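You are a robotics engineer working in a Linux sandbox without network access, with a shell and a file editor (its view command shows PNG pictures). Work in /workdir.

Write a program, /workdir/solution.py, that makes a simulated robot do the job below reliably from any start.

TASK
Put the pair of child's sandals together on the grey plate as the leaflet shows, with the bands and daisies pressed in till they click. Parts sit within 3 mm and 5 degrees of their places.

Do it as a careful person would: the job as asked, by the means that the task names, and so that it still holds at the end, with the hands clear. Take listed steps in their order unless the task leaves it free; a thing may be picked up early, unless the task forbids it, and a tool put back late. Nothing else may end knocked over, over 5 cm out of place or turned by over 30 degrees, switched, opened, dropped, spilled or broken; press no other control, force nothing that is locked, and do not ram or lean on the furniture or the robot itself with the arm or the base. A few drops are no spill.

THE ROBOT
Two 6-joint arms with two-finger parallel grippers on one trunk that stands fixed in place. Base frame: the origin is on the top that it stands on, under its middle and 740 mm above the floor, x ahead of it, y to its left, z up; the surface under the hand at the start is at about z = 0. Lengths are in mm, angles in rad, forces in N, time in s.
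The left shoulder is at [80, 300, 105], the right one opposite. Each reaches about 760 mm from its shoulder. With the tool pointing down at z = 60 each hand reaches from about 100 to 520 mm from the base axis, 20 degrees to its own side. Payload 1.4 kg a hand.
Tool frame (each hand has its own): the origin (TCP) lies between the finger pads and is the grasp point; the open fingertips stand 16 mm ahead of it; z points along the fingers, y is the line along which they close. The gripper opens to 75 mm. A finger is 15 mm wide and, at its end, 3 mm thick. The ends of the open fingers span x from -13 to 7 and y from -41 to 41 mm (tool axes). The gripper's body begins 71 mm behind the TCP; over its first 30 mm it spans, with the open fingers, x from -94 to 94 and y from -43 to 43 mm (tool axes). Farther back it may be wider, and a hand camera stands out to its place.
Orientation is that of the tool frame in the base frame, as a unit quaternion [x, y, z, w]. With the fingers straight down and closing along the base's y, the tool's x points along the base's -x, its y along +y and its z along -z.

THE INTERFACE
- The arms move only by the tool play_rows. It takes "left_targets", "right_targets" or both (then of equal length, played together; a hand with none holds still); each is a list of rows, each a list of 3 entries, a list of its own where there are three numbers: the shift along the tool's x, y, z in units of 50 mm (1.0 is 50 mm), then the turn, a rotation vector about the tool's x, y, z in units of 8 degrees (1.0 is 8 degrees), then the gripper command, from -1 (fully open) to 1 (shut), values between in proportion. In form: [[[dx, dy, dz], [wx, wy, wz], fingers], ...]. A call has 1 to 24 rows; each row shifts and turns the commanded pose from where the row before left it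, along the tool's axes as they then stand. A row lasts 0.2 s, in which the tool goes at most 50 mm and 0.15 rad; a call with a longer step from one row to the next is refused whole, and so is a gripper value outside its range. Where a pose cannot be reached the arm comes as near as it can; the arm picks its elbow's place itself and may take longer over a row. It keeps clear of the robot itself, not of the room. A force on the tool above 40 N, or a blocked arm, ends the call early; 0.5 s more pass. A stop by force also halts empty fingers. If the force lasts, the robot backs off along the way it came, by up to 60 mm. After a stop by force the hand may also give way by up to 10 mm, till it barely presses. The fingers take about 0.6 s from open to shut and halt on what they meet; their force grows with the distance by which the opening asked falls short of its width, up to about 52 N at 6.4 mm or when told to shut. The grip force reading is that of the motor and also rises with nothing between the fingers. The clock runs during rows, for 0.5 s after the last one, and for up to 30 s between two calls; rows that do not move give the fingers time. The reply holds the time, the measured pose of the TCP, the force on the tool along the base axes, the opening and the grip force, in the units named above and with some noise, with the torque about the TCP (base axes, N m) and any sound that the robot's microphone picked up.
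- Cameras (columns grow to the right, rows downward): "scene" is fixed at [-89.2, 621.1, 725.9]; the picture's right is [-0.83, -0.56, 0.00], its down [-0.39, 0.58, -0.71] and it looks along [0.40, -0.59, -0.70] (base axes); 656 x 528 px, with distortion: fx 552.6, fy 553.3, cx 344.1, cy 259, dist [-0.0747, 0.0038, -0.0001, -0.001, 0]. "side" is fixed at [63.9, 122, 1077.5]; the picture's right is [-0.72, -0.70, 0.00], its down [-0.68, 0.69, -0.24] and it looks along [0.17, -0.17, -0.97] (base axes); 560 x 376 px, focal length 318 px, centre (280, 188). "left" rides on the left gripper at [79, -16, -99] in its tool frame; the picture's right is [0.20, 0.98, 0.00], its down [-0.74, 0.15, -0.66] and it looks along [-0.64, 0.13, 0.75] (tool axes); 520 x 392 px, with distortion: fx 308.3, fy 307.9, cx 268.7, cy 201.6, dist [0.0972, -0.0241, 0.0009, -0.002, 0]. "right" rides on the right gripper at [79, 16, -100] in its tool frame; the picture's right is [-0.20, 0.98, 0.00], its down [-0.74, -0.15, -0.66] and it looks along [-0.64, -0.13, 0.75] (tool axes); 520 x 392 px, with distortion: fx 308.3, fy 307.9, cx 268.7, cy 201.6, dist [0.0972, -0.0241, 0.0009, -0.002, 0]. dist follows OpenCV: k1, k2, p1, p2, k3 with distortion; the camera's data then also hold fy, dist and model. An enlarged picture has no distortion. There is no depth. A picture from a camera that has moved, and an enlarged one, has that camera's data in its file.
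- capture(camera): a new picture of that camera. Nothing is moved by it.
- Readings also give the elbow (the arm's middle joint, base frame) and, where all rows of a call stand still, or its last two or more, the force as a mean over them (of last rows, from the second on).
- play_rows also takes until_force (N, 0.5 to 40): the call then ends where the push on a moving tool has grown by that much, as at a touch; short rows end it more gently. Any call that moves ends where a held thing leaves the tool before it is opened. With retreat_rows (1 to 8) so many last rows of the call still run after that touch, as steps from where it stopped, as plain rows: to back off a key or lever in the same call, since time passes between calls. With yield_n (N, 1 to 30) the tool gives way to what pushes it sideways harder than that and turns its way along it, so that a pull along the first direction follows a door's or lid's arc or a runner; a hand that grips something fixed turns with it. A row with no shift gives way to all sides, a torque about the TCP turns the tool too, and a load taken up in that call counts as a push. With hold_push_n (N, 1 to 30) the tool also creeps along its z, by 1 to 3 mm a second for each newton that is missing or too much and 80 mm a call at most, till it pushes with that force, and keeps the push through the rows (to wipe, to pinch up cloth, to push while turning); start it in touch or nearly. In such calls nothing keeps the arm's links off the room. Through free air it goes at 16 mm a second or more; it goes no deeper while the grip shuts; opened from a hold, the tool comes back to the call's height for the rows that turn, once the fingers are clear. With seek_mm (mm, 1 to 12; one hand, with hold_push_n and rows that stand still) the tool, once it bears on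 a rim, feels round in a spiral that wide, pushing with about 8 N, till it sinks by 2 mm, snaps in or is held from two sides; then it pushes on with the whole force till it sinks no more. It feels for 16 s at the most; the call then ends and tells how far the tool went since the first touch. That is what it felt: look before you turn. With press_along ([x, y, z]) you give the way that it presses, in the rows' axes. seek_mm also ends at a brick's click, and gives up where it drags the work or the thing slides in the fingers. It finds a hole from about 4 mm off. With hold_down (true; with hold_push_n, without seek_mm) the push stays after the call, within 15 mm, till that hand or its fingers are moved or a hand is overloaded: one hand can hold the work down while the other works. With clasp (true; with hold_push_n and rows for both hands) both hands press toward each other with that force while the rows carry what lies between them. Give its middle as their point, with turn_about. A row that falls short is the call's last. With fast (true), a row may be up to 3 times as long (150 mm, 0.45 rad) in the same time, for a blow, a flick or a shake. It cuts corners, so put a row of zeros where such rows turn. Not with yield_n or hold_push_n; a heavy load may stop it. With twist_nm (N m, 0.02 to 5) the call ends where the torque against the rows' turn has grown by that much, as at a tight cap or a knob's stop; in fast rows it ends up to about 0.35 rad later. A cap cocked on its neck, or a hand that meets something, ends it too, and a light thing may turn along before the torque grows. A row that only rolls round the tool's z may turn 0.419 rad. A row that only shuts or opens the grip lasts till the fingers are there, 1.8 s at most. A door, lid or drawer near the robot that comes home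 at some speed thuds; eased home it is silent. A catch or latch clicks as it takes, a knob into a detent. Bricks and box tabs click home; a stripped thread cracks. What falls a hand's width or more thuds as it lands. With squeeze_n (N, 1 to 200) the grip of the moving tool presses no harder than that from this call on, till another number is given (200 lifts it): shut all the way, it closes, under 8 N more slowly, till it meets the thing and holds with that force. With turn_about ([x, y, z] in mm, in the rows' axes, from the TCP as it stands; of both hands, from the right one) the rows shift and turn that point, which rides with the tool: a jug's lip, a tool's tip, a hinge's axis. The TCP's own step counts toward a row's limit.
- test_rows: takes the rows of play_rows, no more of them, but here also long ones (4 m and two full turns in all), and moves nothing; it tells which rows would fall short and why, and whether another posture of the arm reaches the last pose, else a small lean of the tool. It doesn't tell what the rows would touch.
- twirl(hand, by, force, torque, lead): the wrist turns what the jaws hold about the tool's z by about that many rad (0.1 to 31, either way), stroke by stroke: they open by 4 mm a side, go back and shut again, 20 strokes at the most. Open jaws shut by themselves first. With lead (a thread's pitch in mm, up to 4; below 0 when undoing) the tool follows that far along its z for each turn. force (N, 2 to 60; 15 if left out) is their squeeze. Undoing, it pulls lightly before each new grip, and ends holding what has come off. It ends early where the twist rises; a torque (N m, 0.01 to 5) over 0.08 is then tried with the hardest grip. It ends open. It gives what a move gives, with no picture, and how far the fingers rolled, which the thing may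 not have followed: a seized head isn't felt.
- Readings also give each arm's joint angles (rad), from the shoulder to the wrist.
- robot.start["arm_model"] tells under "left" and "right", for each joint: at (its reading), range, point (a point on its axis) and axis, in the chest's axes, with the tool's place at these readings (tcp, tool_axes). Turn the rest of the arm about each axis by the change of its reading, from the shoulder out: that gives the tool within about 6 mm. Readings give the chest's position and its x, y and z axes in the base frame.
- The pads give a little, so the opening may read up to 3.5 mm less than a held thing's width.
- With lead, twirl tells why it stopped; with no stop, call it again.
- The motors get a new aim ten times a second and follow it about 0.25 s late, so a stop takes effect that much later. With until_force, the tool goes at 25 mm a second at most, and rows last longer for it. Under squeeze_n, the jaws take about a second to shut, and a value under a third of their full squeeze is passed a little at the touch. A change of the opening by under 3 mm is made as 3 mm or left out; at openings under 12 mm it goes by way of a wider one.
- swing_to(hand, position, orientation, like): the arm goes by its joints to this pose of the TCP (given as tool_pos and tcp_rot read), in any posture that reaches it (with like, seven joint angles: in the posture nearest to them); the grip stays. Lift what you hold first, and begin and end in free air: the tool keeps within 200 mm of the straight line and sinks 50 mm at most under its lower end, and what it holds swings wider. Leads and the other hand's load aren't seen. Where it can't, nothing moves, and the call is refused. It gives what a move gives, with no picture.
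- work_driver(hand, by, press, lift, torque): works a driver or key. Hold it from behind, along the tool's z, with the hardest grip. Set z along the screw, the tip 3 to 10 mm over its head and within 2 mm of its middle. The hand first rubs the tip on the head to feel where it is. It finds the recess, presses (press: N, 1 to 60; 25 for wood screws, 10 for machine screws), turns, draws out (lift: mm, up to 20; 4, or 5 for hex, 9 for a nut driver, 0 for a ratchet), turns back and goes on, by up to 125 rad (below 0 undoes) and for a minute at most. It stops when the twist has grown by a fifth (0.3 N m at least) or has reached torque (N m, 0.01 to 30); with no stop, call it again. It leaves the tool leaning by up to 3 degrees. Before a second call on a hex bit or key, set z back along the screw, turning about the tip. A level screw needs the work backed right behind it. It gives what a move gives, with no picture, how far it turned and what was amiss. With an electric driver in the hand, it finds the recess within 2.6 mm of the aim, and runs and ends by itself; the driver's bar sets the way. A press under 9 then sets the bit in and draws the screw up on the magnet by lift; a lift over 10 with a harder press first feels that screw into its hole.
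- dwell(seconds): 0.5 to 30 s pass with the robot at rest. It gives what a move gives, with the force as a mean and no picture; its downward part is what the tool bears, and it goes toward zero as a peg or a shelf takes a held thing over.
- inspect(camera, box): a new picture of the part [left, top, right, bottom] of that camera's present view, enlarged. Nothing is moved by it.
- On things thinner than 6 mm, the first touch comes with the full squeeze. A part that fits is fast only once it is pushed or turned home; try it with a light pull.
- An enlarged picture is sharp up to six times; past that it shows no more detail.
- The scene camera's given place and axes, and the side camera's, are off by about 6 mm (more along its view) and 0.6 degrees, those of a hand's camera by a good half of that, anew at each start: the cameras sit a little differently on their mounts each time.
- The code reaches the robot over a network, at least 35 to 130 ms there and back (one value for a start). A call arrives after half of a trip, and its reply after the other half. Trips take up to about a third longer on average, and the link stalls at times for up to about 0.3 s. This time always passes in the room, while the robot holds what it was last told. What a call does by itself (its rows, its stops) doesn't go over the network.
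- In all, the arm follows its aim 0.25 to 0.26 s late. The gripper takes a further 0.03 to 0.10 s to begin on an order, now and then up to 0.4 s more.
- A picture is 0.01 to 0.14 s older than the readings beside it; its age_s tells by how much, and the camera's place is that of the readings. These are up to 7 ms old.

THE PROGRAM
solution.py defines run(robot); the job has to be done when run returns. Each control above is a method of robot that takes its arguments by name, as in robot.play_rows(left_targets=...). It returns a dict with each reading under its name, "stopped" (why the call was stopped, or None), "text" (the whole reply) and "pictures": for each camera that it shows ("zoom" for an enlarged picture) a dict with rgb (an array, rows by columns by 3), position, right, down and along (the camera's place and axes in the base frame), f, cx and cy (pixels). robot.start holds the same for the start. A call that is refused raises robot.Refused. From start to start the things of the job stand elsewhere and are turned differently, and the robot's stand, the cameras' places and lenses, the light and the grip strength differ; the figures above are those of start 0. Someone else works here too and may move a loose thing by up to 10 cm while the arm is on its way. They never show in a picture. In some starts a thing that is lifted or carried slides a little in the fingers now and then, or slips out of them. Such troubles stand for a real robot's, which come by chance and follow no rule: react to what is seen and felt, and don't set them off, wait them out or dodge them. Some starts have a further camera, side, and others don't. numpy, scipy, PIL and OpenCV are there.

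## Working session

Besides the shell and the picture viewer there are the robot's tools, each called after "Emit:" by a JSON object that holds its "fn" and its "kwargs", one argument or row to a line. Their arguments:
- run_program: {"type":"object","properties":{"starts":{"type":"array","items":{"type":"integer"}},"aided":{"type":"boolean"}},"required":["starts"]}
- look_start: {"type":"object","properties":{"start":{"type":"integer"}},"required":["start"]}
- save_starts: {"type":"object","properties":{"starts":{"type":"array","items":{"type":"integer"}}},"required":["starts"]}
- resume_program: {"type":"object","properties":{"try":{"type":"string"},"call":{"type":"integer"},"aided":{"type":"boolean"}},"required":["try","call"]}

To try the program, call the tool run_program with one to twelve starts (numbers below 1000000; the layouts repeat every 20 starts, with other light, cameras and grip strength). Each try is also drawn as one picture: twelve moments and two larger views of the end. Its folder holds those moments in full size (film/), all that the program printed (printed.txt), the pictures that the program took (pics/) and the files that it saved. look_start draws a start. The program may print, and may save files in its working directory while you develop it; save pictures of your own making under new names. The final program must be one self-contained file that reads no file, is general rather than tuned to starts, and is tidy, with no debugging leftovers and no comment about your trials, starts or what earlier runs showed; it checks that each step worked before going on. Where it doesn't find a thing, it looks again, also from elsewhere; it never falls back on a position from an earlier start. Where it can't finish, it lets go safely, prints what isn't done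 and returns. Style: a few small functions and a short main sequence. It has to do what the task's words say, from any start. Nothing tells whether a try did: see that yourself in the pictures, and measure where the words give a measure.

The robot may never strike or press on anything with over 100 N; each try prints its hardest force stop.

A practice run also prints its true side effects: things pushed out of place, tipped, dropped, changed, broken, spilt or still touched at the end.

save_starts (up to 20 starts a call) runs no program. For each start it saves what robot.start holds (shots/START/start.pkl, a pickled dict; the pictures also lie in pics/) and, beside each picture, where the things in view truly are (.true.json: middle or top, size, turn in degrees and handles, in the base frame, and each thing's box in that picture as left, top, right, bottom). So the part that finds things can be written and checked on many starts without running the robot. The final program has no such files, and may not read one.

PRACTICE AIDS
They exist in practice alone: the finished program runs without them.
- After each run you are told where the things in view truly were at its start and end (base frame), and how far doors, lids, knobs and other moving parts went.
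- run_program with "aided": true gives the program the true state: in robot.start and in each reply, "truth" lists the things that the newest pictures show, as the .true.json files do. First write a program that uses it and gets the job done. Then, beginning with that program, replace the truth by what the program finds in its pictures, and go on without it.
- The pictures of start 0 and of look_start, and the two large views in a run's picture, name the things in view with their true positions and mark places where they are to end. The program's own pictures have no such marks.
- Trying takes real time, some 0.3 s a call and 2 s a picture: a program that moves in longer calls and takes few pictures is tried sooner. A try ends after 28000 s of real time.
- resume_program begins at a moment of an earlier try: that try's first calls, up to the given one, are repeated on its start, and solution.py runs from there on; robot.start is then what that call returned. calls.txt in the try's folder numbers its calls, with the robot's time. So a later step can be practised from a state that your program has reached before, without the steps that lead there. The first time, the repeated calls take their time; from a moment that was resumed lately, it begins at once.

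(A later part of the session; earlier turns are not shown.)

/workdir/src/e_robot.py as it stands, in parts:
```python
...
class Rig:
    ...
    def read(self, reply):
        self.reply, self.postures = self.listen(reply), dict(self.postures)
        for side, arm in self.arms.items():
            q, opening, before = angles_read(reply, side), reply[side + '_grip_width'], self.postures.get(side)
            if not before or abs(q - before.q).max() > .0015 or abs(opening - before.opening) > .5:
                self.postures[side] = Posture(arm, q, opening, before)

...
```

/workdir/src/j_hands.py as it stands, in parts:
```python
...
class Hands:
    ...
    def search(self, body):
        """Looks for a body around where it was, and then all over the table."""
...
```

View /workdir/pics/m.png

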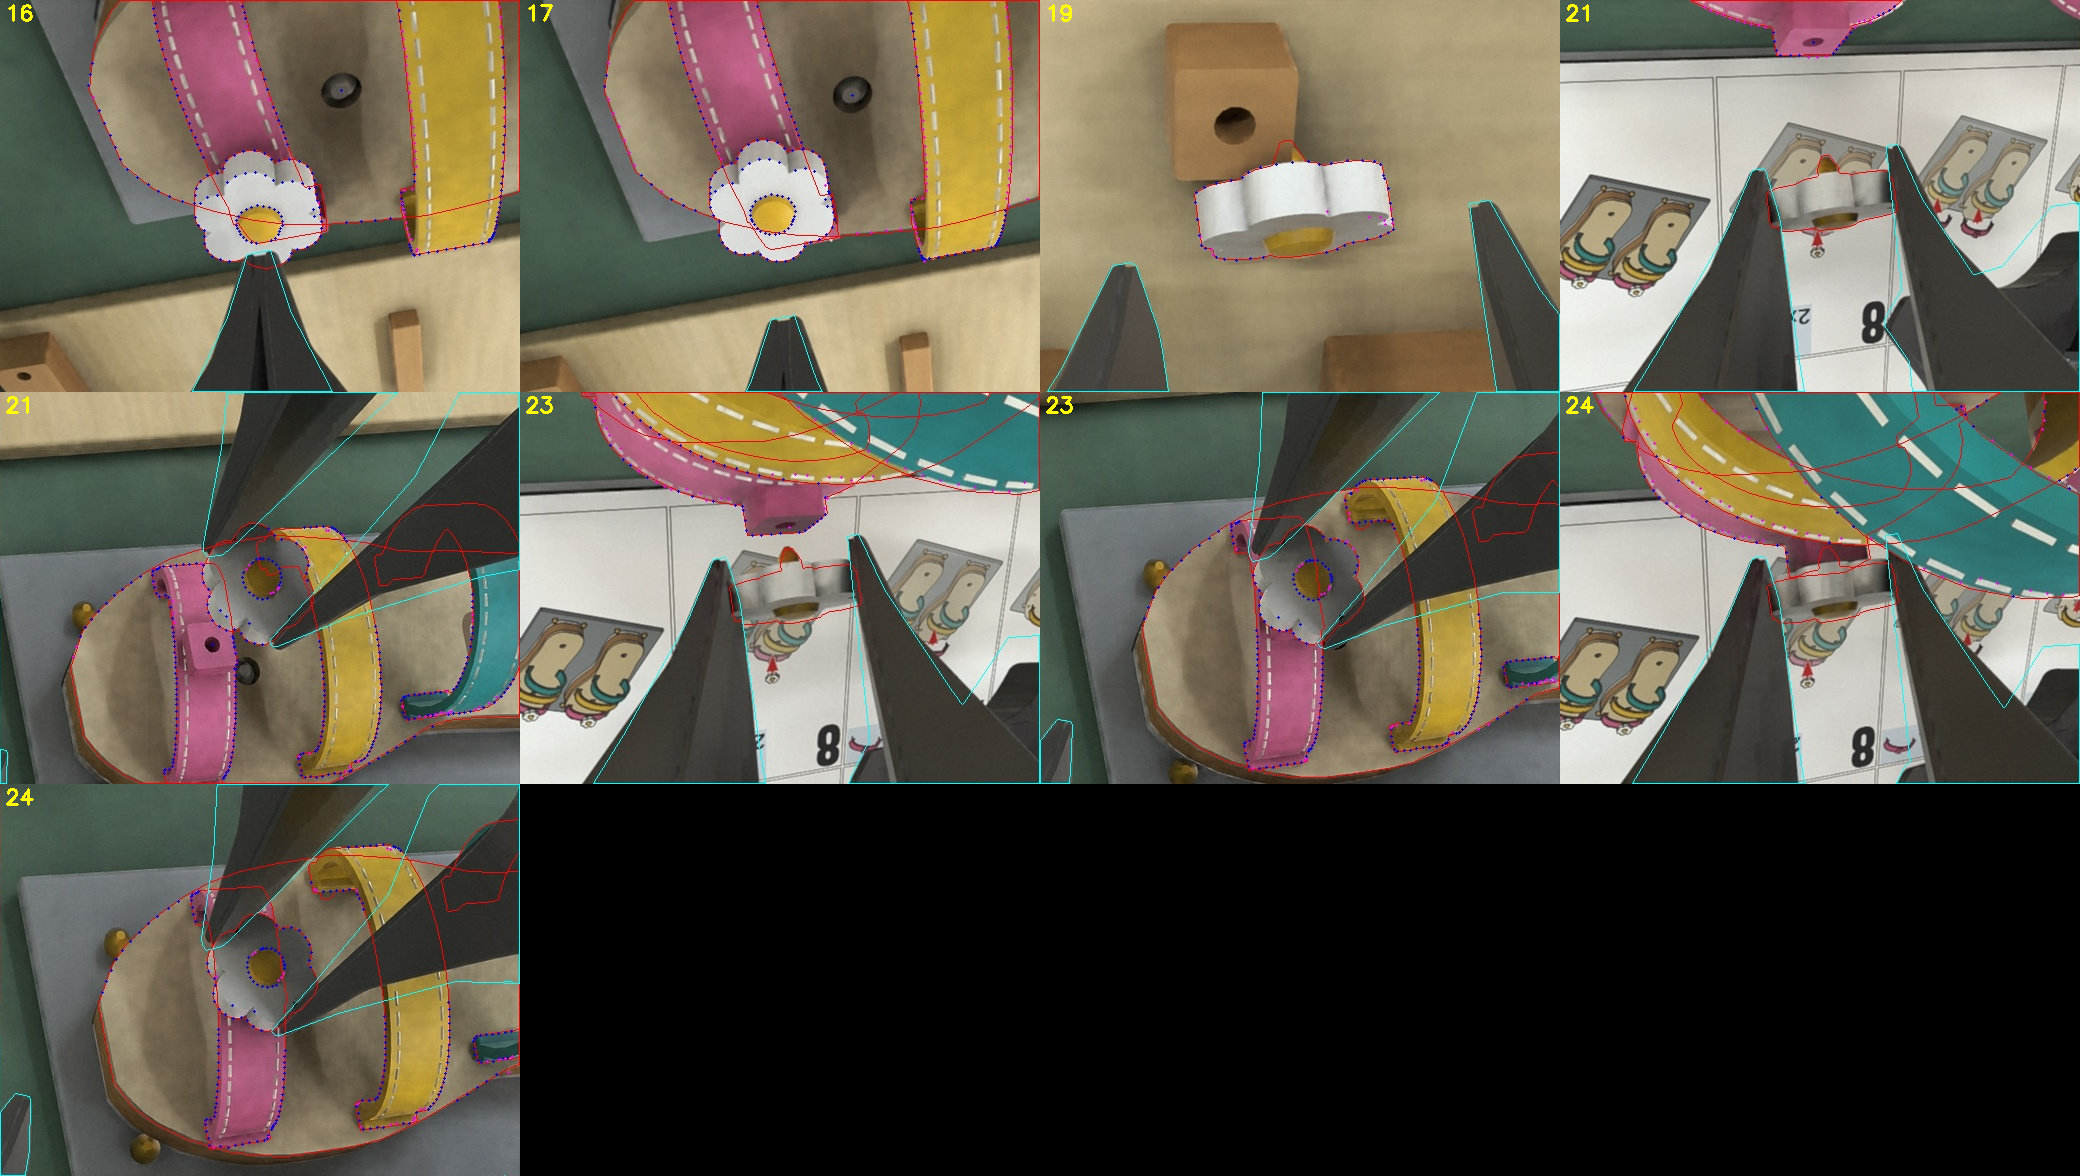

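```bash
cd /workdir; echo '{}' > dev/cfg.json; cat > chk.py <<'E'
import sys,glob,re
for r in sys.argv[1:]:
    for d in sorted(glob.glob(f'/workdir/runs/{r}*')):
        t=open(d+'/printed.txt').read()
        print('==',d[14:],t.strip().split('\n')[-1][:100])
        for l in t.split('\n'):
            if re.search(r'TROUBLE|Stopped|STOPPED|Error|HEARD [^s]|put down|press .* None \[|in stopped in row 1 ',l): print('   ',l[:170].replace('stopped in row','row'))
E
ls runs/041_start14
```

```text
calls.txt
cp1009.pkl
cp1083.pkl
cp126.pkl
cp166.pkl
cp210.pkl
cp255.pkl
cp412.pkl
cp453.pkl
cp553.pkl
cp616.pkl
cp674.pkl
cp773.pkl
cp87.pkl
cp943.pkl
film
film.png
pics
printed.txt
r001.jpg
r002.jpg
r003.jpg
r004.jpg
r005.jpg
r006.jpg
r007.jpg
r008.jpg
r009.jpg
r010.jpg
r011.jpg
r012.jpg
r013.jpg
r014.jpg
r015.jpg
r016.jpg
r017.jpg
r018.jpg
r019.jpg
r020.jpg
r021.jpg
r022.jpg
r023.jpg
r024.jpg
r025.jpg
r026.jpg
r027.jpg
r028.jpg
r029.jpg
r030.jpg
r031.jpg
r032.jpg
r033.jpg
r034.jpg
r035.jpg
r036.jpg
r037.jpg
r038.jpg
r039.jpg
r040.jpg
r041.jpg
r042.jpg
r043.jpg
r044.jpg
r045.jpg
r046.jpg
r047.jpg
r048.jpg
r049.jpg
r050.jpg
r051.jpg
r052.jpg
r053.jpg
r054.jpg
r055.jpg
r056.jpg
r057.jpg
r058.jpg
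r059.jpg
r060.jpg
r061.jpg
r062.jpg
r063.jpg
r064.jpg
r065.jpg
r066.jpg
r067.jpg
r068.jpg
r069.jpg
r070.jpg
r071.jpg
r072.jpg
r073.jpg
r074.jpg
r075.jpg
r076.jpg
r077.jpg
r078.jpg
r079.jpg
r080.jpg
r081.jpg
r082.jpg
r083.jpg
r084.jpg
r085.jpg
r086.jpg
r087.jpg
r088.jpg
r089.jpg
r090.jpg
r091.jpg
r092.jpg
r093.jpg
r094.jpg
r095.jpg
r096.jpg
r097.jpg
r098.jpg
r099.jpg
r100.jpg
r101.jpg
r102.jpg
r103.jpg
r104.jpg
r105.jpg
r106.jpg
r107.jpg
r108.jpg
r109.jpg
r110.jpg
r111.jpg
r112.jpg
r113.jpg
r114.jpg
r115.jpg
r116.jpg
r117.jpg
r118.jpg
r119.jpg
r120.jpg
r121.jpg
r122.jpg
r123.jpg
r124.jpg
r125.jpg
r126.jpg
r127.jpg
r128.jpg
r129.jpg
r130.jpg
r131.jpg
r132.jpg
r133.jpg
r134.jpg
r135.jpg
r136.jpg
r137.jpg
r138.jpg
r139.jpg
r140.jpg
r141.jpg
r142.jpg
r143.jpg
r144.jpg
r145.jpg
r146.jpg
r147.jpg
r148.jpg
r149.jpg
r150.jpg
r151.jpg
r152.jpg
r153.jpg
r154.jpg
r155.jpg
r156.jpg
r157.jpg
r158.jpg
r159.jpg
r160.jpg
r161.jpg
r162.jpg
r163.jpg
r164.jpg
r165.jpg
r166.jpg
r167.jpg
r168.jpg
r169.jpg
r170.jpg
r171.jpg
r172.jpg
r173.jpg
r174.jpg
r175.jpg
r176.jpg
r177.jpg
r178.jpg
r179.jpg
r180.jpg
r181.jpg
r182.jpg
r183.jpg
r184.jpg
r185.jpg
r186.jpg
r187.jpg
r188.jpg
r189.jpg
r190.jpg
r191.jpg
r192.jpg
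r193.jpg
r194.jpg
r195.jpg
r196.jpg
r197.jpg
r198.jpg
r199.jpg
r200.jpg
r201.jpg
r202.jpg
r203.jpg
r204.jpg
s001.pkl
s002.pkl
s003.pkl
s004.pkl
s005.pkl
s006.pkl
s007.pkl
s008.pkl
s009.pkl
s010.pkl
s011.pkl
s012.pkl
s013.pkl
s014.pkl
s015.pkl
s016.pkl
s017.pkl
s018.pkl
s019.pkl
s020.pkl
s021.pkl
s022.pkl
s023.pkl
s024.pkl
s025.pkl
s026.pkl
s027.pkl
s028.pkl
s029.pkl
s030.pkl
s031.pkl
s032.pkl
s033.pkl
s034.pkl
s035.pkl
s036.pkl
s037.pkl
s038.pkl
s039.pkl
s040.pkl
s041.pkl
s042.pkl
s043.pkl
s044.pkl
s045.pkl
s046.pkl
s047.pkl
s048.pkl
s049.pkl
s050.pkl
s051.pkl
s052.pkl
s053.pkl
s054.pkl
s055.pkl
s056.pkl
s057.pkl
s058.pkl
s059.pkl
s060.pkl
s061.pkl
s062.pkl
s063.pkl
s064.pkl
s065.pkl
s066.pkl
s067.pkl
s068.pkl
s069.pkl
s070.pkl
s071.pkl
s072.pkl
s073.pkl
s074.pkl
s075.pkl
s076.pkl
s077.pkl
s078.pkl
s079.pkl
s080.pkl
s081.pkl
s082.pkl
s083.pkl
s084.pkl
s085.pkl
s086.pkl
s087.pkl
s088.pkl
s089.pkl
s090.pkl
s091.pkl
s092.pkl
s093.pkl
s094.pkl
s095.pkl
s096.pkl
s097.pkl
s098.pkl
s099.pkl
s100.pkl
s101.pkl
s102.pkl
s103.pkl
s104.pkl
s105.pkl
s106.pkl
s107.pkl
s108.pkl
s109.pkl
s110.pkl
s111.pkl
s112.pkl
s113.pkl
s114.pkl
s115.pkl
s116.pkl
s117.pkl
s118.pkl
s119.pkl
s120.pkl
s121.pkl
s122.pkl
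s123.pkl
s124.pkl
s125.pkl
s126.pkl
s127.pkl
s128.pkl
s129.pkl
s130.pkl
s131.pkl
s132.pkl
s133.pkl
s134.pkl
s135.pkl
s136.pkl
s137.pkl
s138.pkl
s139.pkl
s140.pkl
s141.pkl
s142.pkl
s143.pkl
s144.pkl
s145.pkl
s146.pkl
s147.pkl
s148.pkl
s149.pkl
s150.pkl
s151.pkl
s152.pkl
s153.pkl
s154.pkl
s155.pkl
s156.pkl
s157.pkl
s158.pkl
s159.pkl
s160.pkl
s161.pkl
s162.pkl
s163.pkl
s164.pkl
s165.pkl
s166.pkl
s167.pkl
s168.pkl
s169.pkl
s170.pkl
s171.pkl
s172.pkl
s173.pkl
s174.pkl
s175.pkl
s176.pkl
s177.pkl
s178.pkl
s179.pkl
s180.pkl
s181.pkl
s182.pkl
s183.pkl
s184.pkl
s185.pkl
s186.pkl
s187.pkl
s188.pkl
s189.pkl
s190.pkl
s191.pkl
s192.pkl
s193.pkl
s194.pkl
s195.pkl
s196.pkl
s197.pkl
s198.pkl
s199.pkl
s200.pkl
s201.pkl
s202.pkl
s203.pkl
s204.pkl
solution.py
```

Emit:
{"fn": "run_program", "kwargs": {
  "starts": [40,41,42,43,44,45,46,47,48,49,50,51]
}}

```text
start 40: the program ran to its end; ended at 1195 s after 1023 calls; force stops 0; side effects: none; picture: runs/044_start40/film.png
truly, at the start (base frame, mm): sandal assembly plate middle [310.0, -40.0, 8.0], turned -90.0 degrees; left sandal tread middle [277.0, 95.0, 25.0], turned 23.0 degrees; left cork platform middle [301.0, 240.0, 23.0], turned 5.0 degrees; left footbed middle [293.0, 340.0, 19.0], turned 5.0 degrees; right sandal tread middle [285.0, -170.0, 29.0], turned 142.0 degrees; right cork platform middle [303.0, -322.0, 23.0], turned 0.0 degrees; right footbed middle [303.0, -422.0, 19.0], turned 0.0 degrees; instep band middle [553.0, 379.0, 8.0], turned -93.0 degrees; middle band middle [487.0, 151.0, 32.0], turned 5.0 degrees; left toe band middle [585.0, 272.0, 8.0], turned 119.0 degrees; daisy stud middle [434.0, 274.0, 15.0], turned -36.0 degrees; instep band middle [485.0, -379.0, 19.0],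 turned -74.0 degrees; middle band middle [481.0, -218.0, 32.0], turned 0.0 degrees; right toe band middle [563.0, -312.0, 8.0], turned 92.0 degrees; daisy stud middle [439.0, -245.0, 15.0], turned -131.0 degrees; right sandal parts board middle [345.0, -323.0, 11.0], turned -90.0 degrees
truly, at the end (base frame, mm): sandal assembly plate middle [310.0, -40.0, 8.0], turned -90.0 degrees; left sandal tread middle [309.0, 10.0, 21.0], turned 0.0 degrees; left cork platform middle [309.0, 10.0, 21.0], turned 0.0 degrees; left footbed middle [309.0, 10.0, 31.0], turned 0.0 degrees; right sandal tread middle [309.0, -90.0, 21.0], turned 0.0 degrees; right cork platform middle [309.0, -90.0, 21.0], turned 0.0 degrees; right footbed middle [309.0, -90.0, 31.0], turned 0.0 degrees; instep band middle [303.0, 14.0, 51.0], turned 180.0 degrees; middle band middle [342.0, 11.0, 43.0], turned 0.0 degrees; left toe band middle [381.0, 8.0, 42.0], turned 0.0 degrees; daisy stud middle [381.0, 8.0, 64.0], turned -29.0 degrees; instep band middle [303.0, -94.0, 51.0], turned -180.0 degrees; middle band middle [343.0, -90.0, 43.0], turned -180.0 degrees; right toe band middle [382.0, -88.0, 42.0], turned 0.0 degrees; daisy stud middle [382.0, -88.0, 64.0], turned -150.0 degrees; duster middle [264.0, 505.0, 19.0], its own corners [[333.0, 550.0, 1.0], [312.0, 476.0, 18.0], [174.0, 454.0, 1.0], [177.0, 536.0, 11.0]], 24% lying open
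 daisy 0.93/235 [0.3, -0.0, 1.1, -0.4, 0.3, 0.0] | footbed 0.92/44 [-0.0, 0.1, 0.9, -0.1, -0.0, -0.1] | instep 0.00/0  | middle 0.93/164  | toe 0.95/148 
[1005]    miss [ 0.3  0.1  0.7 -0.2 -0.2  0.1] 0.4
[1012]  refine 163 daisy 0.93/114 [-0.0, -0.2, -0.1, 0.5, -0.0, -0.1] | footbed 0.78/29 [-0.2, -0.4, -0.4, 0.0, 0.2, 0.1] | instep 0.00/0  | middle 0.99/85  | toe 1.00/36 
[1015]  refine 164 daisy 0.94/114 [-0.3, 0.2, 0.2, -0.1, -0.2, 0.1] | footbed 0.76/28 [-0.5, 0.1, 0.1, -0.1, 0.1, 0.2] | instep 0.00/0  | middle 1.00/86  | toe 1.00/35 
[1017] over [-0.29 -0.63  0.04 -0.15 -0.05  0.17] [-0.5, 0.1, 1.4]
[1018] HEARD snap
[1018] press right [0.29 0.2  1.  ] 0.0 20 stopped in row 15 snap [ 1.06 -1.93 -2.28  0.8  -1.38 -0.05] [-4.0, -2.6, 1.3]
[1021]  refine 165 daisy 0.94/115 [-0.3, -0.7, -1.8, -0.1, -0.0, -0.3] | footbed 0.76/28 [-0.2, -0.7, -0.6, -0.0, 0.1, -0.1] | instep 0.00/0  | middle 0.99/84  | toe 0.97/36 
[1021]    miss [ 0.2 -0.1  0.2  0.5 -0.1 -0.3] 0.2
Both sandals are put together.
.                                                                                                                                                                                                                                                                                                                                                                                                                                                                                                                                                                                                                                                                                                                                                                                                                                                                                                                                                                                                                                                                                                                                                                                                                                                                                                                                                                                                                                             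                                                             
clicks 8 troubles 1 errors 0 heard []

start 41: the program ran to its end; ended at 1038 s after 904 calls; force stops 0; side effects: none; picture: runs/044_start41/film.png
truly, at the start (base frame, mm): sandal assembly plate middle [287.0, 30.0, 8.0], turned -86.0 degrees; left sandal tread middle [273.0, 207.0, 29.0], turned 0.0 degrees; left cork platform middle [273.0, 307.0, 23.0], turned 0.0 degrees; left footbed middle [273.0, 407.0, 19.0], turned 0.0 degrees; right sandal tread middle [273.0, -157.0, 29.0], turned 0.0 degrees; right cork platform middle [273.0, -257.0, 23.0], turned 0.0 degrees; right footbed middle [273.0, -357.0, 19.0], turned 0.0 degrees; instep band middle [457.0, 396.0, 19.0], turned -76.0 degrees; middle band middle [451.0, 203.0, 32.0], turned 0.0 degrees; left toe band middle [515.0, 290.0, 8.0], turned 169.0 degrees; daisy stud middle [423.0, 291.0, 15.0], turned 108.0 degrees; instep band middle [440.0, -454.0, 8.0], turned 74.0 degrees; middle band middle [451.0, -153.0, 32.0], turned 0.0 degrees; right toe band middle [451.0, -263.0, 31.0], turned 0.0 degrees; daisy stud middle [408.0, -157.0, 15.0], turned 69.0 degrees; left sandal parts board middle [315.0, 308.0, 11.0], turned -90.0 degrees
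truly, at the end (base frame, mm): sandal assembly plate middle [287.0, 30.0, 8.0], turned -86.0 degrees; left sandal tread middle [283.0, 81.0, 21.0], turned 5.0 degrees; left cork platform middle [283.0, 81.0, 21.0], turned 5.0 degrees; left footbed middle [283.0, 81.0, 31.0], turned 5.0 degrees; right sandal tread middle [289.0, -20.0, 21.0], turned 4.0 degrees; right cork platform middle [289.0, -20.0, 21.0], turned 4.0 degrees; right footbed middle [289.0, -20.0, 31.0], turned 4.0 degrees; instep band middle [276.0, 84.0, 51.0], turned 5.0 degrees; middle band middle [316.0, 84.0, 43.0], turned -175.0 degrees; left toe band middle [355.0, 85.0, 42.0], turned -175.0 degrees; daisy stud middle [355.0, 85.0, 64.0], turned 95.0 degrees; instep band middle [283.0, -24.0, 51.0], turned 4.0 degrees; middle band middle [322.0, -18.0, 43.0], turned 4.0 degrees; right toe band middle [361.0, -13.0, 42.0], turned 4.0 degrees; daisy stud middle [361.0, -13.0, 64.0], turned 93.0 degrees; left sandal parts board middle [315.0, 308.0, 11.0], turned -90.0 degrees
3
[886]  refine 150 daisy 0.95/249 [0.5, 0.2, 0.7, -0.2, 0.3, 0.0] | footbed 0.91/20 [0.3, 0.2, 0.9, 0.0, -0.0, -0.0] | instep 1.00/43  | middle 0.97/136  | toe 0.97/176 
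[886]    miss [-0.2  0.3  0.9 -0.1  0.1 -0. ] 0.3
[893]  refine 151 daisy 0.92/111 [0.2, -0.2, 0.1, 0.4, 0.3, 0.1] | footbed 0.81/30 [-0.2, -0.7, 0.3, -0.1, 0.3, 0.1] | instep 0.00/0  | middle 0.98/83  | toe 1.00/36 
[896]  refine 152 daisy 0.90/107 [0.6, -0.3, -0.0, 0.1, 0.2, 0.1] | footbed 0.76/28 [0.6, -0.0, 0.1, -0.1, 0.2, -0.2] | instep 0.00/0  | middle 0.99/82  | toe 1.00/35 
[898] over [-0.44 -0.05 -0.17 -0.01 -0.    0.1 ] [3.3, 3.7, 0.7]
[899] HEARD snap
[899] press right [0.27 0.22 1.  ] 0.0 20 stopped in row 18 snap [-1.22 -0.5  -2.39  1.75 -1.98  0.09] [-4.4, -4.9, 1.3]
[902]  refine 153 daisy 0.91/113 [0.3, -1.2, -1.3, 0.0, 0.1, -0.3] | footbed 0.78/29 [0.4, -0.8, -0.1, -0.0, 0.2, -0.1] | instep 0.00/0  | middle 1.00/84  | toe 0.95/35 
[902]    miss [-0.2  0.   0.1  0.3  0.5  0.1] 0.3
Both sandals are put together.
.                                                                                                                                                                                                                                                                                                                                                                                                                                                                                                                                                                                                                                                                                                                                                                                                                                                                                                                                                                                                                                                                                                                                                                                                                                                                                                                                                                                                                                                                                                          
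clicks 8 troubles 0 errors 0 heard []

start 42: the program ran to its end; ended at 1216 s after 987 calls; force stops 0; side effects: none; picture: runs/044_start42/film.png
truly, at the start (base frame, mm): sandal assembly plate middle [252.0, 9.0, 8.0], turned -89.0 degrees; left sandal tread middle [255.0, 208.0, 29.0], turned -3.0 degrees; left cork platform middle [260.0, 308.0, 23.0], turned -3.0 degrees; left footbed middle [265.0, 408.0, 19.0], turned -3.0 degrees; right sandal tread middle [316.0, -103.0, 28.0], turned 7.0 degrees; right cork platform middle [273.0, -257.0, 23.0], turned 0.0 degrees; right footbed middle [273.0, -357.0, 19.0], turned 0.0 degrees; instep band middle [452.0, 440.0, 14.0], turned -135.0 degrees; middle band middle [494.0, 277.0, 8.0], turned -147.0 degrees; left toe band middle [438.0, 305.0, 31.0], turned -3.0 degrees; daisy stud middle [419.0, 392.0, 15.0], turned 42.0 degrees; instep band middle [503.0, -331.0, 9.0], turned -171.0 degrees; middle band middle [494.0, -439.0, 8.0], turned -53.0 degrees; right toe band middle [451.0, -263.0, 31.0], turned 0.0 degrees; daisy stud middle [409.0, -235.0, 15.0], turned 159.0 degrees; left sandal parts board middle [302.0, 307.0, 11.0], turned -93.0 degrees
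truly, at the end (base frame, mm): sandal assembly plate middle [252.0, 9.0, 8.0], turned -89.0 degrees; left sandal tread middle [251.0, 59.0, 21.0], turned 1.0 degrees; left cork platform middle [251.0, 59.0, 21.0], turned 1.0 degrees; left footbed middle [251.0, 59.0, 31.0], turned 1.0 degrees; right sandal tread middle [253.0, -41.0, 21.0], turned 0.0 degrees; right cork platform middle [254.0, -41.0, 21.0], turned 0.0 degrees; right footbed middle [253.0, -41.0, 31.0], turned 0.0 degrees; instep band middle [244.0, 62.0, 51.0], turned -179.0 degrees; middle band middle [284.0, 60.0, 43.0], turned 1.0 degrees; left toe band middle [323.0, 58.0, 42.0], turned -179.0 degrees; daisy stud middle [323.0, 58.0, 64.0], turned -67.0 degrees; instep band middle [247.0, -45.0, 51.0], turned 0.0 degrees; middle band middle [287.0, -41.0, 43.0], turned -180.0 degrees; right toe band middle [326.0, -39.0, 42.0], turned -180.0 degrees; daisy stud middle [326.0, -39.0, 64.0], turned 33.0 degrees; left sandal parts board middle [302.0, 307.0, 11.0], turned -93.0 degrees
[969]  refine 158 daisy 0.95/240 [-0.4, 0.5, 1.0, -0.1, 0.3, 3.8] | footbed 0.71/12 [-0.5, -0.1, 0.6, -0.1, 0.1, 0.1] | instep 1.00/11  | middle 0.94/164  | toe 0.97/147 
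[969]    miss [ 0.2  0.3  1.  -0.3 -0.1  3.4] 0.3
[976]  refine 159 daisy 0.93/115 [0.3, -1.3, 0.0, 0.7, 0.4, 0.2] | footbed 0.62/23 [-0.1, -1.7, 0.6, -0.1, 0.4, 0.1] | instep 0.00/0  | middle 0.95/80  | toe 1.00/37 
[979]  refine 160 daisy 0.93/105 [0.3, -0.2, 0.6, 0.2, 0.2, -0.1] | footbed 0.58/22 [0.3, 0.2, 0.3, -0.1, 0.2, -0.1] | instep 0.00/0  | middle 0.94/81  | toe 1.00/36 
[981] over [-0.76 -0.07  0.18  0.12  0.07 -0.21] [1.2, 0.7, 1.5]
[982] HEARD snap
[982] press right [0.29 0.29 1.  ] 0.0 20 stopped in row 16 snap [-1.52 -1.67 -2.94  0.99 -1.11 -0.19] [-3.7, -3.6, 1.9]
[985]  refine 161 daisy 0.92/111 [-0.2, -0.5, -0.8, -0.2, -0.2, 0.1] | footbed 0.95/37 [-0.2, -0.3, -0.2, 0.0, 0.1, 0.2] | instep 0.00/0  | middle 0.94/81  | toe 1.00/38 
[985]    miss [-0.2 -0.3  0.8  0.5 -0.5  3.3] 0.3
Both sandals are put together.
.                                                                                                                                                                                                                                                                                                                                                                                                                                                                                                                                                                                                                                                                                                                                                                                                                                                                                                                                                                                                                                                                                                                                                                                                                                                                                                                                                                                                                                                                                                          
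clicks 8 troubles 1 errors 0 heard []

start 43: the program ran to its end; ended at 1065 s after 908 calls; force stops 0; side effects: none; picture: runs/044_start43/film.png
truly, at the start (base frame, mm): sandal assembly plate middle [311.0, 77.0, 8.0], turned -87.0 degrees; left sandal tread middle [235.0, 227.0, 25.0], turned -17.0 degrees; left cork platform middle [323.0, 357.0, 23.0], turned 0.0 degrees; left footbed middle [323.0, 457.0, 19.0], turned 0.0 degrees; right sandal tread middle [282.0, -75.0, 27.0], turned 18.0 degrees; right cork platform middle [321.0, -207.0, 23.0], turned 0.0 degrees; right footbed middle [321.0, -307.0, 19.0], turned 0.0 degrees; instep band middle [533.0, 436.0, 13.0], turned -152.0 degrees; middle band middle [501.0, 253.0, 32.0], turned 0.0 degrees; left toe band middle [507.0, 352.0, 20.0], turned -77.0 degrees; daisy stud middle [450.0, 308.0, 21.0], turned -90.0 degrees; instep band middle [520.0, -395.0, 8.0], turned 123.0 degrees; middle band middle [499.0, -102.0, 32.0], turned 0.0 degrees; right toe band middle [499.0, -212.0, 31.0], turned 0.0 degrees; daisy stud middle [455.0, -248.0, 15.0], turned 154.0 degrees; left sandal parts board middle [365.0, 358.0, 11.0], turned -90.0 degrees
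truly, at the end (base frame, mm): sandal assembly plate middle [311.0, 77.0, 8.0], turned -87.0 degrees; left sandal tread middle [308.0, 127.0, 21.0], turned 3.0 degrees; left cork platform middle [308.0, 128.0, 21.0], turned 3.0 degrees; left footbed middle [307.0, 127.0, 31.0], turned 3.0 degrees; right sandal tread middle [313.0, 26.0, 21.0], turned 2.0 degrees; right cork platform middle [313.0, 26.0, 21.0], turned 2.0 degrees; right footbed middle [312.0, 26.0, 31.0], turned 2.0 degrees; instep band middle [301.0, 131.0, 51.0], turned -176.0 degrees; middle band middle [341.0, 130.0, 43.0], turned -177.0 degrees; left toe band middle [380.0, 130.0, 42.0], turned -177.0 degrees; daisy stud middle [380.0, 130.0, 64.0], turned 33.0 degrees; instep band middle [307.0, 22.0, 51.0], turned 2.0 degrees; middle band middle [347.0, 27.0, 43.0], turned 2.0 degrees; right toe band middle [385.0, 31.0, 42.0], turned 2.0 degrees; daisy stud middle [385.0, 31.0, 64.0], turned -149.0 degrees; left sandal parts board middle [365.0, 358.0, 11.0], turned -90.0 degrees
890]  refine 150 daisy 0.92/229 [0.1, 1.8, -1.8, -0.5, 0.3, -0.2] | footbed 1.00/17 [-0.3, 0.5, 1.0, -0.0, 0.0, -0.0] | instep 0.98/43  | middle 0.91/126  | toe 0.98/174 
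[890]    miss [ 0.1  0.1  0.8 -0.1 -0.2 -0.2] 0.1
[897]  refine 151 daisy 0.94/114 [0.7, 0.1, -0.0, 0.1, -0.0, -0.1] | footbed 0.58/21 [0.7, 0.5, 0.0, -0.0, 0.4, -0.0] | instep 0.00/0  | middle 1.00/91  | toe 1.00/44 
[900]  refine 152 daisy 0.93/110 [0.3, -0.2, 0.3, -0.1, -0.2, -0.0] | footbed 0.78/28 [0.2, 0.0, 0.6, -0.0, 0.1, 0.0] | instep 0.00/0  | middle 0.99/91  | toe 1.00/40 
[902] over [-0.54  0.51 -0.11  0.13 -0.19 -0.06] [1.8, -2.1, 1.7]
[903] HEARD snap
[903] press left [ 0.27 -0.21  1.  ] 0.0 20 stopped in row 18 snap [-0.35  2.46 -3.23 -1.19 -2.   -0.04] [-2.4, 1.3, 4.8]
[906]  refine 153 daisy 0.94/117 [0.1, 0.0, -0.9, -0.2, 0.1, 0.1] | footbed 0.86/31 [-0.1, -0.7, 0.1, 0.0, 0.1, 0.2] | instep 0.00/0  | middle 1.00/92  | toe 1.00/44 
[906]    miss [-0.1 -0.2  0.1  0.5 -0.7 -0.4] 0.2
Both sandals are put together.
.                                                                                                                                                                                                                                                                                                                                                                                                                                                                                                                                                                                                                                                                                                                                                                                                                                                                                                                                                                                                                                                                                                                                                                                                                                                                                                                                                                                                                                                                                                          
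clicks 8 troubles 1 errors 0 heard []

start 44: the program ran to its end; ended at 1098 s after 923 calls; force stops 0; side effects: none; picture: runs/044_start44/film.png
truly, at the start (base frame, mm): sandal assembly plate middle [280.0, -25.0, 8.0], turned -90.0 degrees; left sandal tread middle [205.0, 102.0, 25.0], turned 149.0 degrees; left cork platform middle [273.0, 251.0, 23.0], turned 0.0 degrees; left footbed middle [274.0, 351.0, 19.0], turned 0.0 degrees; right sandal tread middle [304.0, -161.0, 26.0], turned 173.0 degrees; right cork platform middle [273.0, -307.0, 23.0], turned 0.0 degrees; right footbed middle [273.0, -407.0, 19.0], turned 0.0 degrees; instep band middle [480.0, 411.0, 8.0], turned 42.0 degrees; middle band middle [451.0, 145.0, 32.0], turned 0.0 degrees; left toe band middle [451.0, 255.0, 31.0], turned 0.0 degrees; daisy stud middle [388.0, 167.0, 15.0], turned 93.0 degrees; instep band middle [451.0, -418.0, 40.0], turned 0.0 degrees; middle band middle [451.0, -203.0, 32.0], turned 0.0 degrees; right toe band middle [412.0, -328.0, 16.0], turned -64.0 degrees; daisy stud middle [409.0, -443.0, 15.0], turned -144.0 degrees; right sandal parts board middle [315.0, -308.0, 11.0], turned -90.0 degrees
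truly, at the end (base frame, mm): sandal assembly plate middle [280.0, -25.0, 8.0], turned -90.0 degrees; left sandal tread middle [279.0, 23.0, 21.0], turned 0.0 degrees; left cork platform middle [279.0, 23.0, 21.0], turned 0.0 degrees; left footbed middle [279.0, 23.0, 31.0], turned 0.0 degrees; right sandal tread middle [279.0, -75.0, 21.0], turned -1.0 degrees; right cork platform middle [279.0, -75.0, 21.0], turned -1.0 degrees; right footbed middle [279.0, -75.0, 31.0], turned -1.0 degrees; instep band middle [272.0, 27.0, 51.0], turned 0.0 degrees; middle band middle [312.0, 23.0, 43.0], turned 0.0 degrees; left toe band middle [351.0, 21.0, 42.0], turned 0.0 degrees; daisy stud middle [351.0, 21.0, 64.0], turned 151.0 degrees; instep band middle [273.0, -79.0, 51.0], turned 0.0 degrees; middle band middle [313.0, -76.0, 43.0], turned 179.0 degrees; right toe band middle [352.0, -74.0, 42.0], turned 179.0 degrees; daisy stud middle [352.0, -74.0, 64.0], turned 89.0 degrees; duster middle [214.0, 505.0, 19.0], its own corners [[283.0, 550.0, 1.0], [262.0, 476.0, 18.0], [124.0, 454.0, 1.0], [127.0, 536.0, 11.0]], 24% lying open
05]  refine 151 daisy 0.94/235 [0.1, 0.2, 0.1, -0.7, 0.9, -0.3] | footbed 0.52/13 [-0.2, 0.0, 0.2, -0.0, 0.1, 0.1] | instep 0.00/0  | middle 0.94/174  | toe 0.98/171 
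[905]    miss [-0.1 -0.3  0.9  0.   0.2 -0.3] 0.3
[912]  refine 152 daisy 0.92/112 [0.8, -1.2, -0.1, 1.0, 0.1, -0.3] | footbed 0.54/20 [0.8, -1.2, 0.4, -0.0, 0.3, -0.3] | instep 0.00/0  | middle 1.00/85  | toe 1.00/36 
[915]  refine 153 daisy 0.91/109 [-0.0, -0.4, 0.4, -0.0, 0.0, 0.1] | footbed 0.53/20 [0.1, -0.1, 0.2, -0.1, 0.1, -0.1] | instep 0.00/0  | middle 0.99/83  | toe 1.00/35 
[917] over [ 0.27  0.72  0.7   0.16 -0.03  0.  ] [0.0, 0.5, 2.0]
[918] HEARD snap
[918] press right [0.3  0.22 1.  ] 0.0 20 stopped in row 15 snap [-1.25 -0.42 -2.14  0.83 -1.05 -0.03] [-3.9, -2.7, 3.1]
[921]  refine 154 daisy 0.93/116 [0.4, -1.7, -0.5, -0.2, -0.2, -0.0] | footbed 0.61/23 [0.5, -1.2, -0.0, -0.0, 0.2, 0.1] | instep 0.00/0  | middle 0.98/82  | toe 0.97/36 
[921]    miss [-0.3  0.4  0.8 -1.  -0.3 -0.3] 0.4
Both sandals are put together.
.                                                                                                                                                                                                                                                                                                                                                                                                                                                                                                                                                                                                                                                                                                                                                                                                                                                                                                                                                                                                                                                                                                                                                                                                                                                                                                                                                                                                                                                                                                          
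clicks 8 troubles 0 errors 0 heard []

start 45: the program ran to its end; ended at 1632 s after 1285 calls; force stops 0; side effects: none; picture: runs/044_start45/film.png
truly, at the start (base frame, mm): sandal assembly plate middle [267.0, -71.0, 8.0], turned -89.0 degrees; left sandal tread middle [188.0, 54.0, 25.0], turned 35.0 degrees; left cork platform middle [257.0, 211.0, 23.0], turned 1.0 degrees; left footbed middle [256.0, 311.0, 19.0], turned 1.0 degrees; right sandal tread middle [296.0, -215.0, 25.0], turned 7.0 degrees; right cork platform middle [274.0, -365.0, 23.0], turned 1.0 degrees; right footbed middle [275.0, -465.0, 19.0], turned 1.0 degrees; instep band middle [407.0, 365.0, 13.0], turned -132.0 degrees; middle band middle [436.0, 109.0, 32.0], turned 1.0 degrees; left toe band middle [545.0, 198.0, 8.0], turned 82.0 degrees; daisy stud middle [348.0, 69.0, 15.0], turned -19.0 degrees; instep band middle [463.0, -466.0, 20.0], turned -19.0 degrees; middle band middle [450.0, -258.0, 32.0], turned 1.0 degrees; right toe band middle [453.0, -415.0, 15.0], turned -40.0 degrees; daisy stud middle [394.0, -294.0, 15.0], turned 7.0 degrees; right sandal parts board middle [316.0, -365.0, 11.0], turned -89.0 degrees
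truly, at the end (base frame, mm): sandal assembly plate middle [267.0, -71.0, 8.0], turned -89.0 degrees; left sandal tread middle [266.0, -21.0, 21.0], turned 1.0 degrees; left cork platform middle [265.0, -21.0, 21.0], turned 1.0 degrees; left footbed middle [266.0, -21.0, 31.0], turned 1.0 degrees; right sandal tread middle [266.0, -121.0, 21.0], turned 1.0 degrees; right cork platform middle [266.0, -121.0, 21.0], turned 1.0 degrees; right footbed middle [266.0, -121.0, 31.0], turned 1.0 degrees; instep band middle [259.0, -17.0, 51.0], turned 1.0 degrees; middle band middle [299.0, -20.0, 43.0], turned 1.0 degrees; left toe band middle [338.0, -22.0, 42.0], turned 1.0 degrees; daisy stud middle [338.0, -22.0, 64.0], turned -27.0 degrees; instep band middle [260.0, -125.0, 51.0], turned 1.0 degrees; middle band middle [299.0, -121.0, 43.0], turned -179.0 degrees; right toe band middle [338.0, -119.0, 42.0], turned -180.0 degrees; daisy stud middle [354.0, -125.0, 40.0], turned 127.0 degrees; duster middle [214.0, 455.0, 19.0], its own corners [[283.0, 500.0, 1.0], [262.0, 426.0, 18.0], [124.0, 404.0, 1.0], [127.0, 486.0, 11.0]], 24% lying open
.78/88 [0.3, -0.3, -0.3, -0.0, 0.1, 0.4] | footbed 1.00/37 [0.3, -0.9, 0.3, -0.1, -0.0, -0.1] | instep 0.00/0  | middle 0.98/81  | toe 1.00/36 
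[1258] over [-0.13 -0.81 -0.68 -0.1   0.16 -0.11] [0.2, 0.1, 2.5]
[1260] press right [0.35 0.19 1.  ] 0.0 28 None None [  9.32  -0.81 -23.08   0.35  -5.47   0.52] [7.1, 1.0, 3.4]
[1263]  refine 199 daisy 0.17/21 [-1.2, -0.5, -1.0, -1.1, 0.3, 0.2] | footbed 1.00/35 [-1.4, -0.1, -0.4, 0.1, 0.1, 0.3] | instep 0.00/0  | middle 0.97/71  | toe 0.80/47 
[1263] TROUBLE it is not where it should be None
[1274] pick daisy right right [0. 0. 3.] 22.9 tilt 3.0 at [ 352. -127.   42.   25. -150.  -10.] skew [0. 0. 0.] cost 0.3
[1278]  refine 200 daisy 0.27/9 [1.7, 1.0, -1.6, -2.1, 0.4, 0.6]
[1278]  refine 201 daisy 1.00/21 [-0.6, 0.2, 0.7, 1.1, -2.7, 0.4]
[1280]  refine 202 daisy 1.00/9 [-0.4, -0.9, -0.5, 0.4, -1.7, -0.2]
[1283] TROUBLE it is not where it should be None
Stopped: the right daisy could not be set in: it is not where it should be. Not done: right daisy
.                                                                                                                                                                                                                                                                                                                                                                                                                                                                                                                                                                                                                                                                                                                                                                                                                                                                                                                                                                                                                                                                                                                                                                                                                                                                                                                                                                                                                                                                                                          
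clicks 7 troubles 12 errors 0 heard []

start 46: the program ran to its end; ended at 3119 s after 2518 calls; force stops 0; side effects: none; picture: runs/044_start46/film.png
truly, at the start (base frame, mm): sandal assembly plate middle [327.0, -9.0, 8.0], turned -90.0 degrees; left sandal tread middle [319.0, 192.0, 29.0], turned 1.0 degrees; left cork platform middle [317.0, 292.0, 23.0], turned 1.0 degrees; left footbed middle [314.0, 392.0, 19.0], turned 1.0 degrees; right sandal tread middle [292.0, -130.0, 26.0], turned -143.0 degrees; right cork platform middle [320.0, -291.0, 23.0], turned 0.0 degrees; right footbed middle [320.0, -391.0, 19.0], turned 0.0 degrees; instep band middle [500.0, 422.0, 23.0], turned 68.0 degrees; middle band middle [582.0, 305.0, 8.0], turned 63.0 degrees; left toe band middle [494.0, 302.0, 31.0], turned 1.0 degrees; daisy stud middle [471.0, 196.0, 15.0], turned 120.0 degrees; instep band middle [463.0, -355.0, 16.0], turned 59.0 degrees; middle band middle [498.0, -187.0, 32.0], turned 0.0 degrees; right toe band middle [498.0, -297.0, 31.0], turned 0.0 degrees; daisy stud middle [447.0, -242.0, 21.0], turned -90.0 degrees; left sandal parts board middle [359.0, 293.0, 11.0], turned -89.0 degrees
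truly, at the end (base frame, mm): sandal assembly plate middle [327.0, -9.0, 8.0], turned -90.0 degrees; left sandal tread middle [327.0, 42.0, 21.0], turned 0.0 degrees; left cork platform middle [327.0, 42.0, 21.0], turned 0.0 degrees; left footbed middle [327.0, 42.0, 31.0], turned 0.0 degrees; right sandal tread middle [327.0, -58.0, 21.0], turned 1.0 degrees; right cork platform middle [326.0, -58.0, 21.0], turned 1.0 degrees; right footbed middle [327.0, -58.0, 31.0], turned 1.0 degrees; instep band middle [321.0, 46.0, 51.0], turned -180.0 degrees; middle band middle [361.0, 43.0, 43.0], turned 0.0 degrees; left toe band middle [400.0, 40.0, 42.0], turned 0.0 degrees; daisy stud middle [400.0, 40.0, 64.0], turned 91.0 degrees; instep band middle [320.0, -62.0, 51.0], turned -179.0 degrees; middle band middle [360.0, -58.0, 43.0], turned 1.0 degrees; right toe band middle [399.0, -55.0, 42.0], turned 1.0 degrees; daisy stud middle [411.0, -57.0, 40.0], turned -165.0 degrees; duster middle [264.0, 555.0, 19.0], its own corners [[333.0, 600.0, 1.0], [312.0, 526.0, 18.0], [174.0, 504.0, 1.0], [177.0, 586.0, 11.0]], 24% lying open
at [ 198. -341.   78.   14.    5.  -50.] skew [0. 0. 0.] cost 0.0
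[1026]  refine 171 daisy 0.03/4 [-0.0, -0.8, 1.0, -0.1, -0.5, 0.2]
[1029] TROUBLE it is not where it should be None
[1119] TROUBLE it is nowhere to be seen None
[1212] TROUBLE it is nowhere to be seen None
[1305] TROUBLE it is nowhere to be seen None
[1398] TROUBLE it is nowhere to be seen None
[1491] TROUBLE it is nowhere to be seen None
[1584] TROUBLE it is nowhere to be seen None
[1677] TROUBLE it is nowhere to be seen None
[1770] TROUBLE it is nowhere to be seen None
[1863] TROUBLE it is nowhere to be seen None
[1956] TROUBLE it is nowhere to be seen None
[2049] TROUBLE it is nowhere to be seen None
[2142] TROUBLE it is nowhere to be seen None
[2235] TROUBLE it is nowhere to be seen None
[2328] TROUBLE it is nowhere to be seen None
[2421] TROUBLE it is nowhere to be seen None
[2514] TROUBLE it is nowhere to be seen None
Stopped: the right daisy could not be set in: it is nowhere to be seen. Not done: right daisy
.                                                                                                                                                                                                                                                                                                                                                                                                                                                                                                                                                                                                                                                                                                                                                                                                                                                                                                                                                                                                                                                                                                                                                                                                                                                                                                                                                                                                                                                                                                          
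clicks 7 troubles 19 errors 0 heard [(893, 'thud')]

start 47: the program ran to its end; ended at 1138 s after 969 calls; force stops 0; side effects: none; picture: runs/044_start47/film.png
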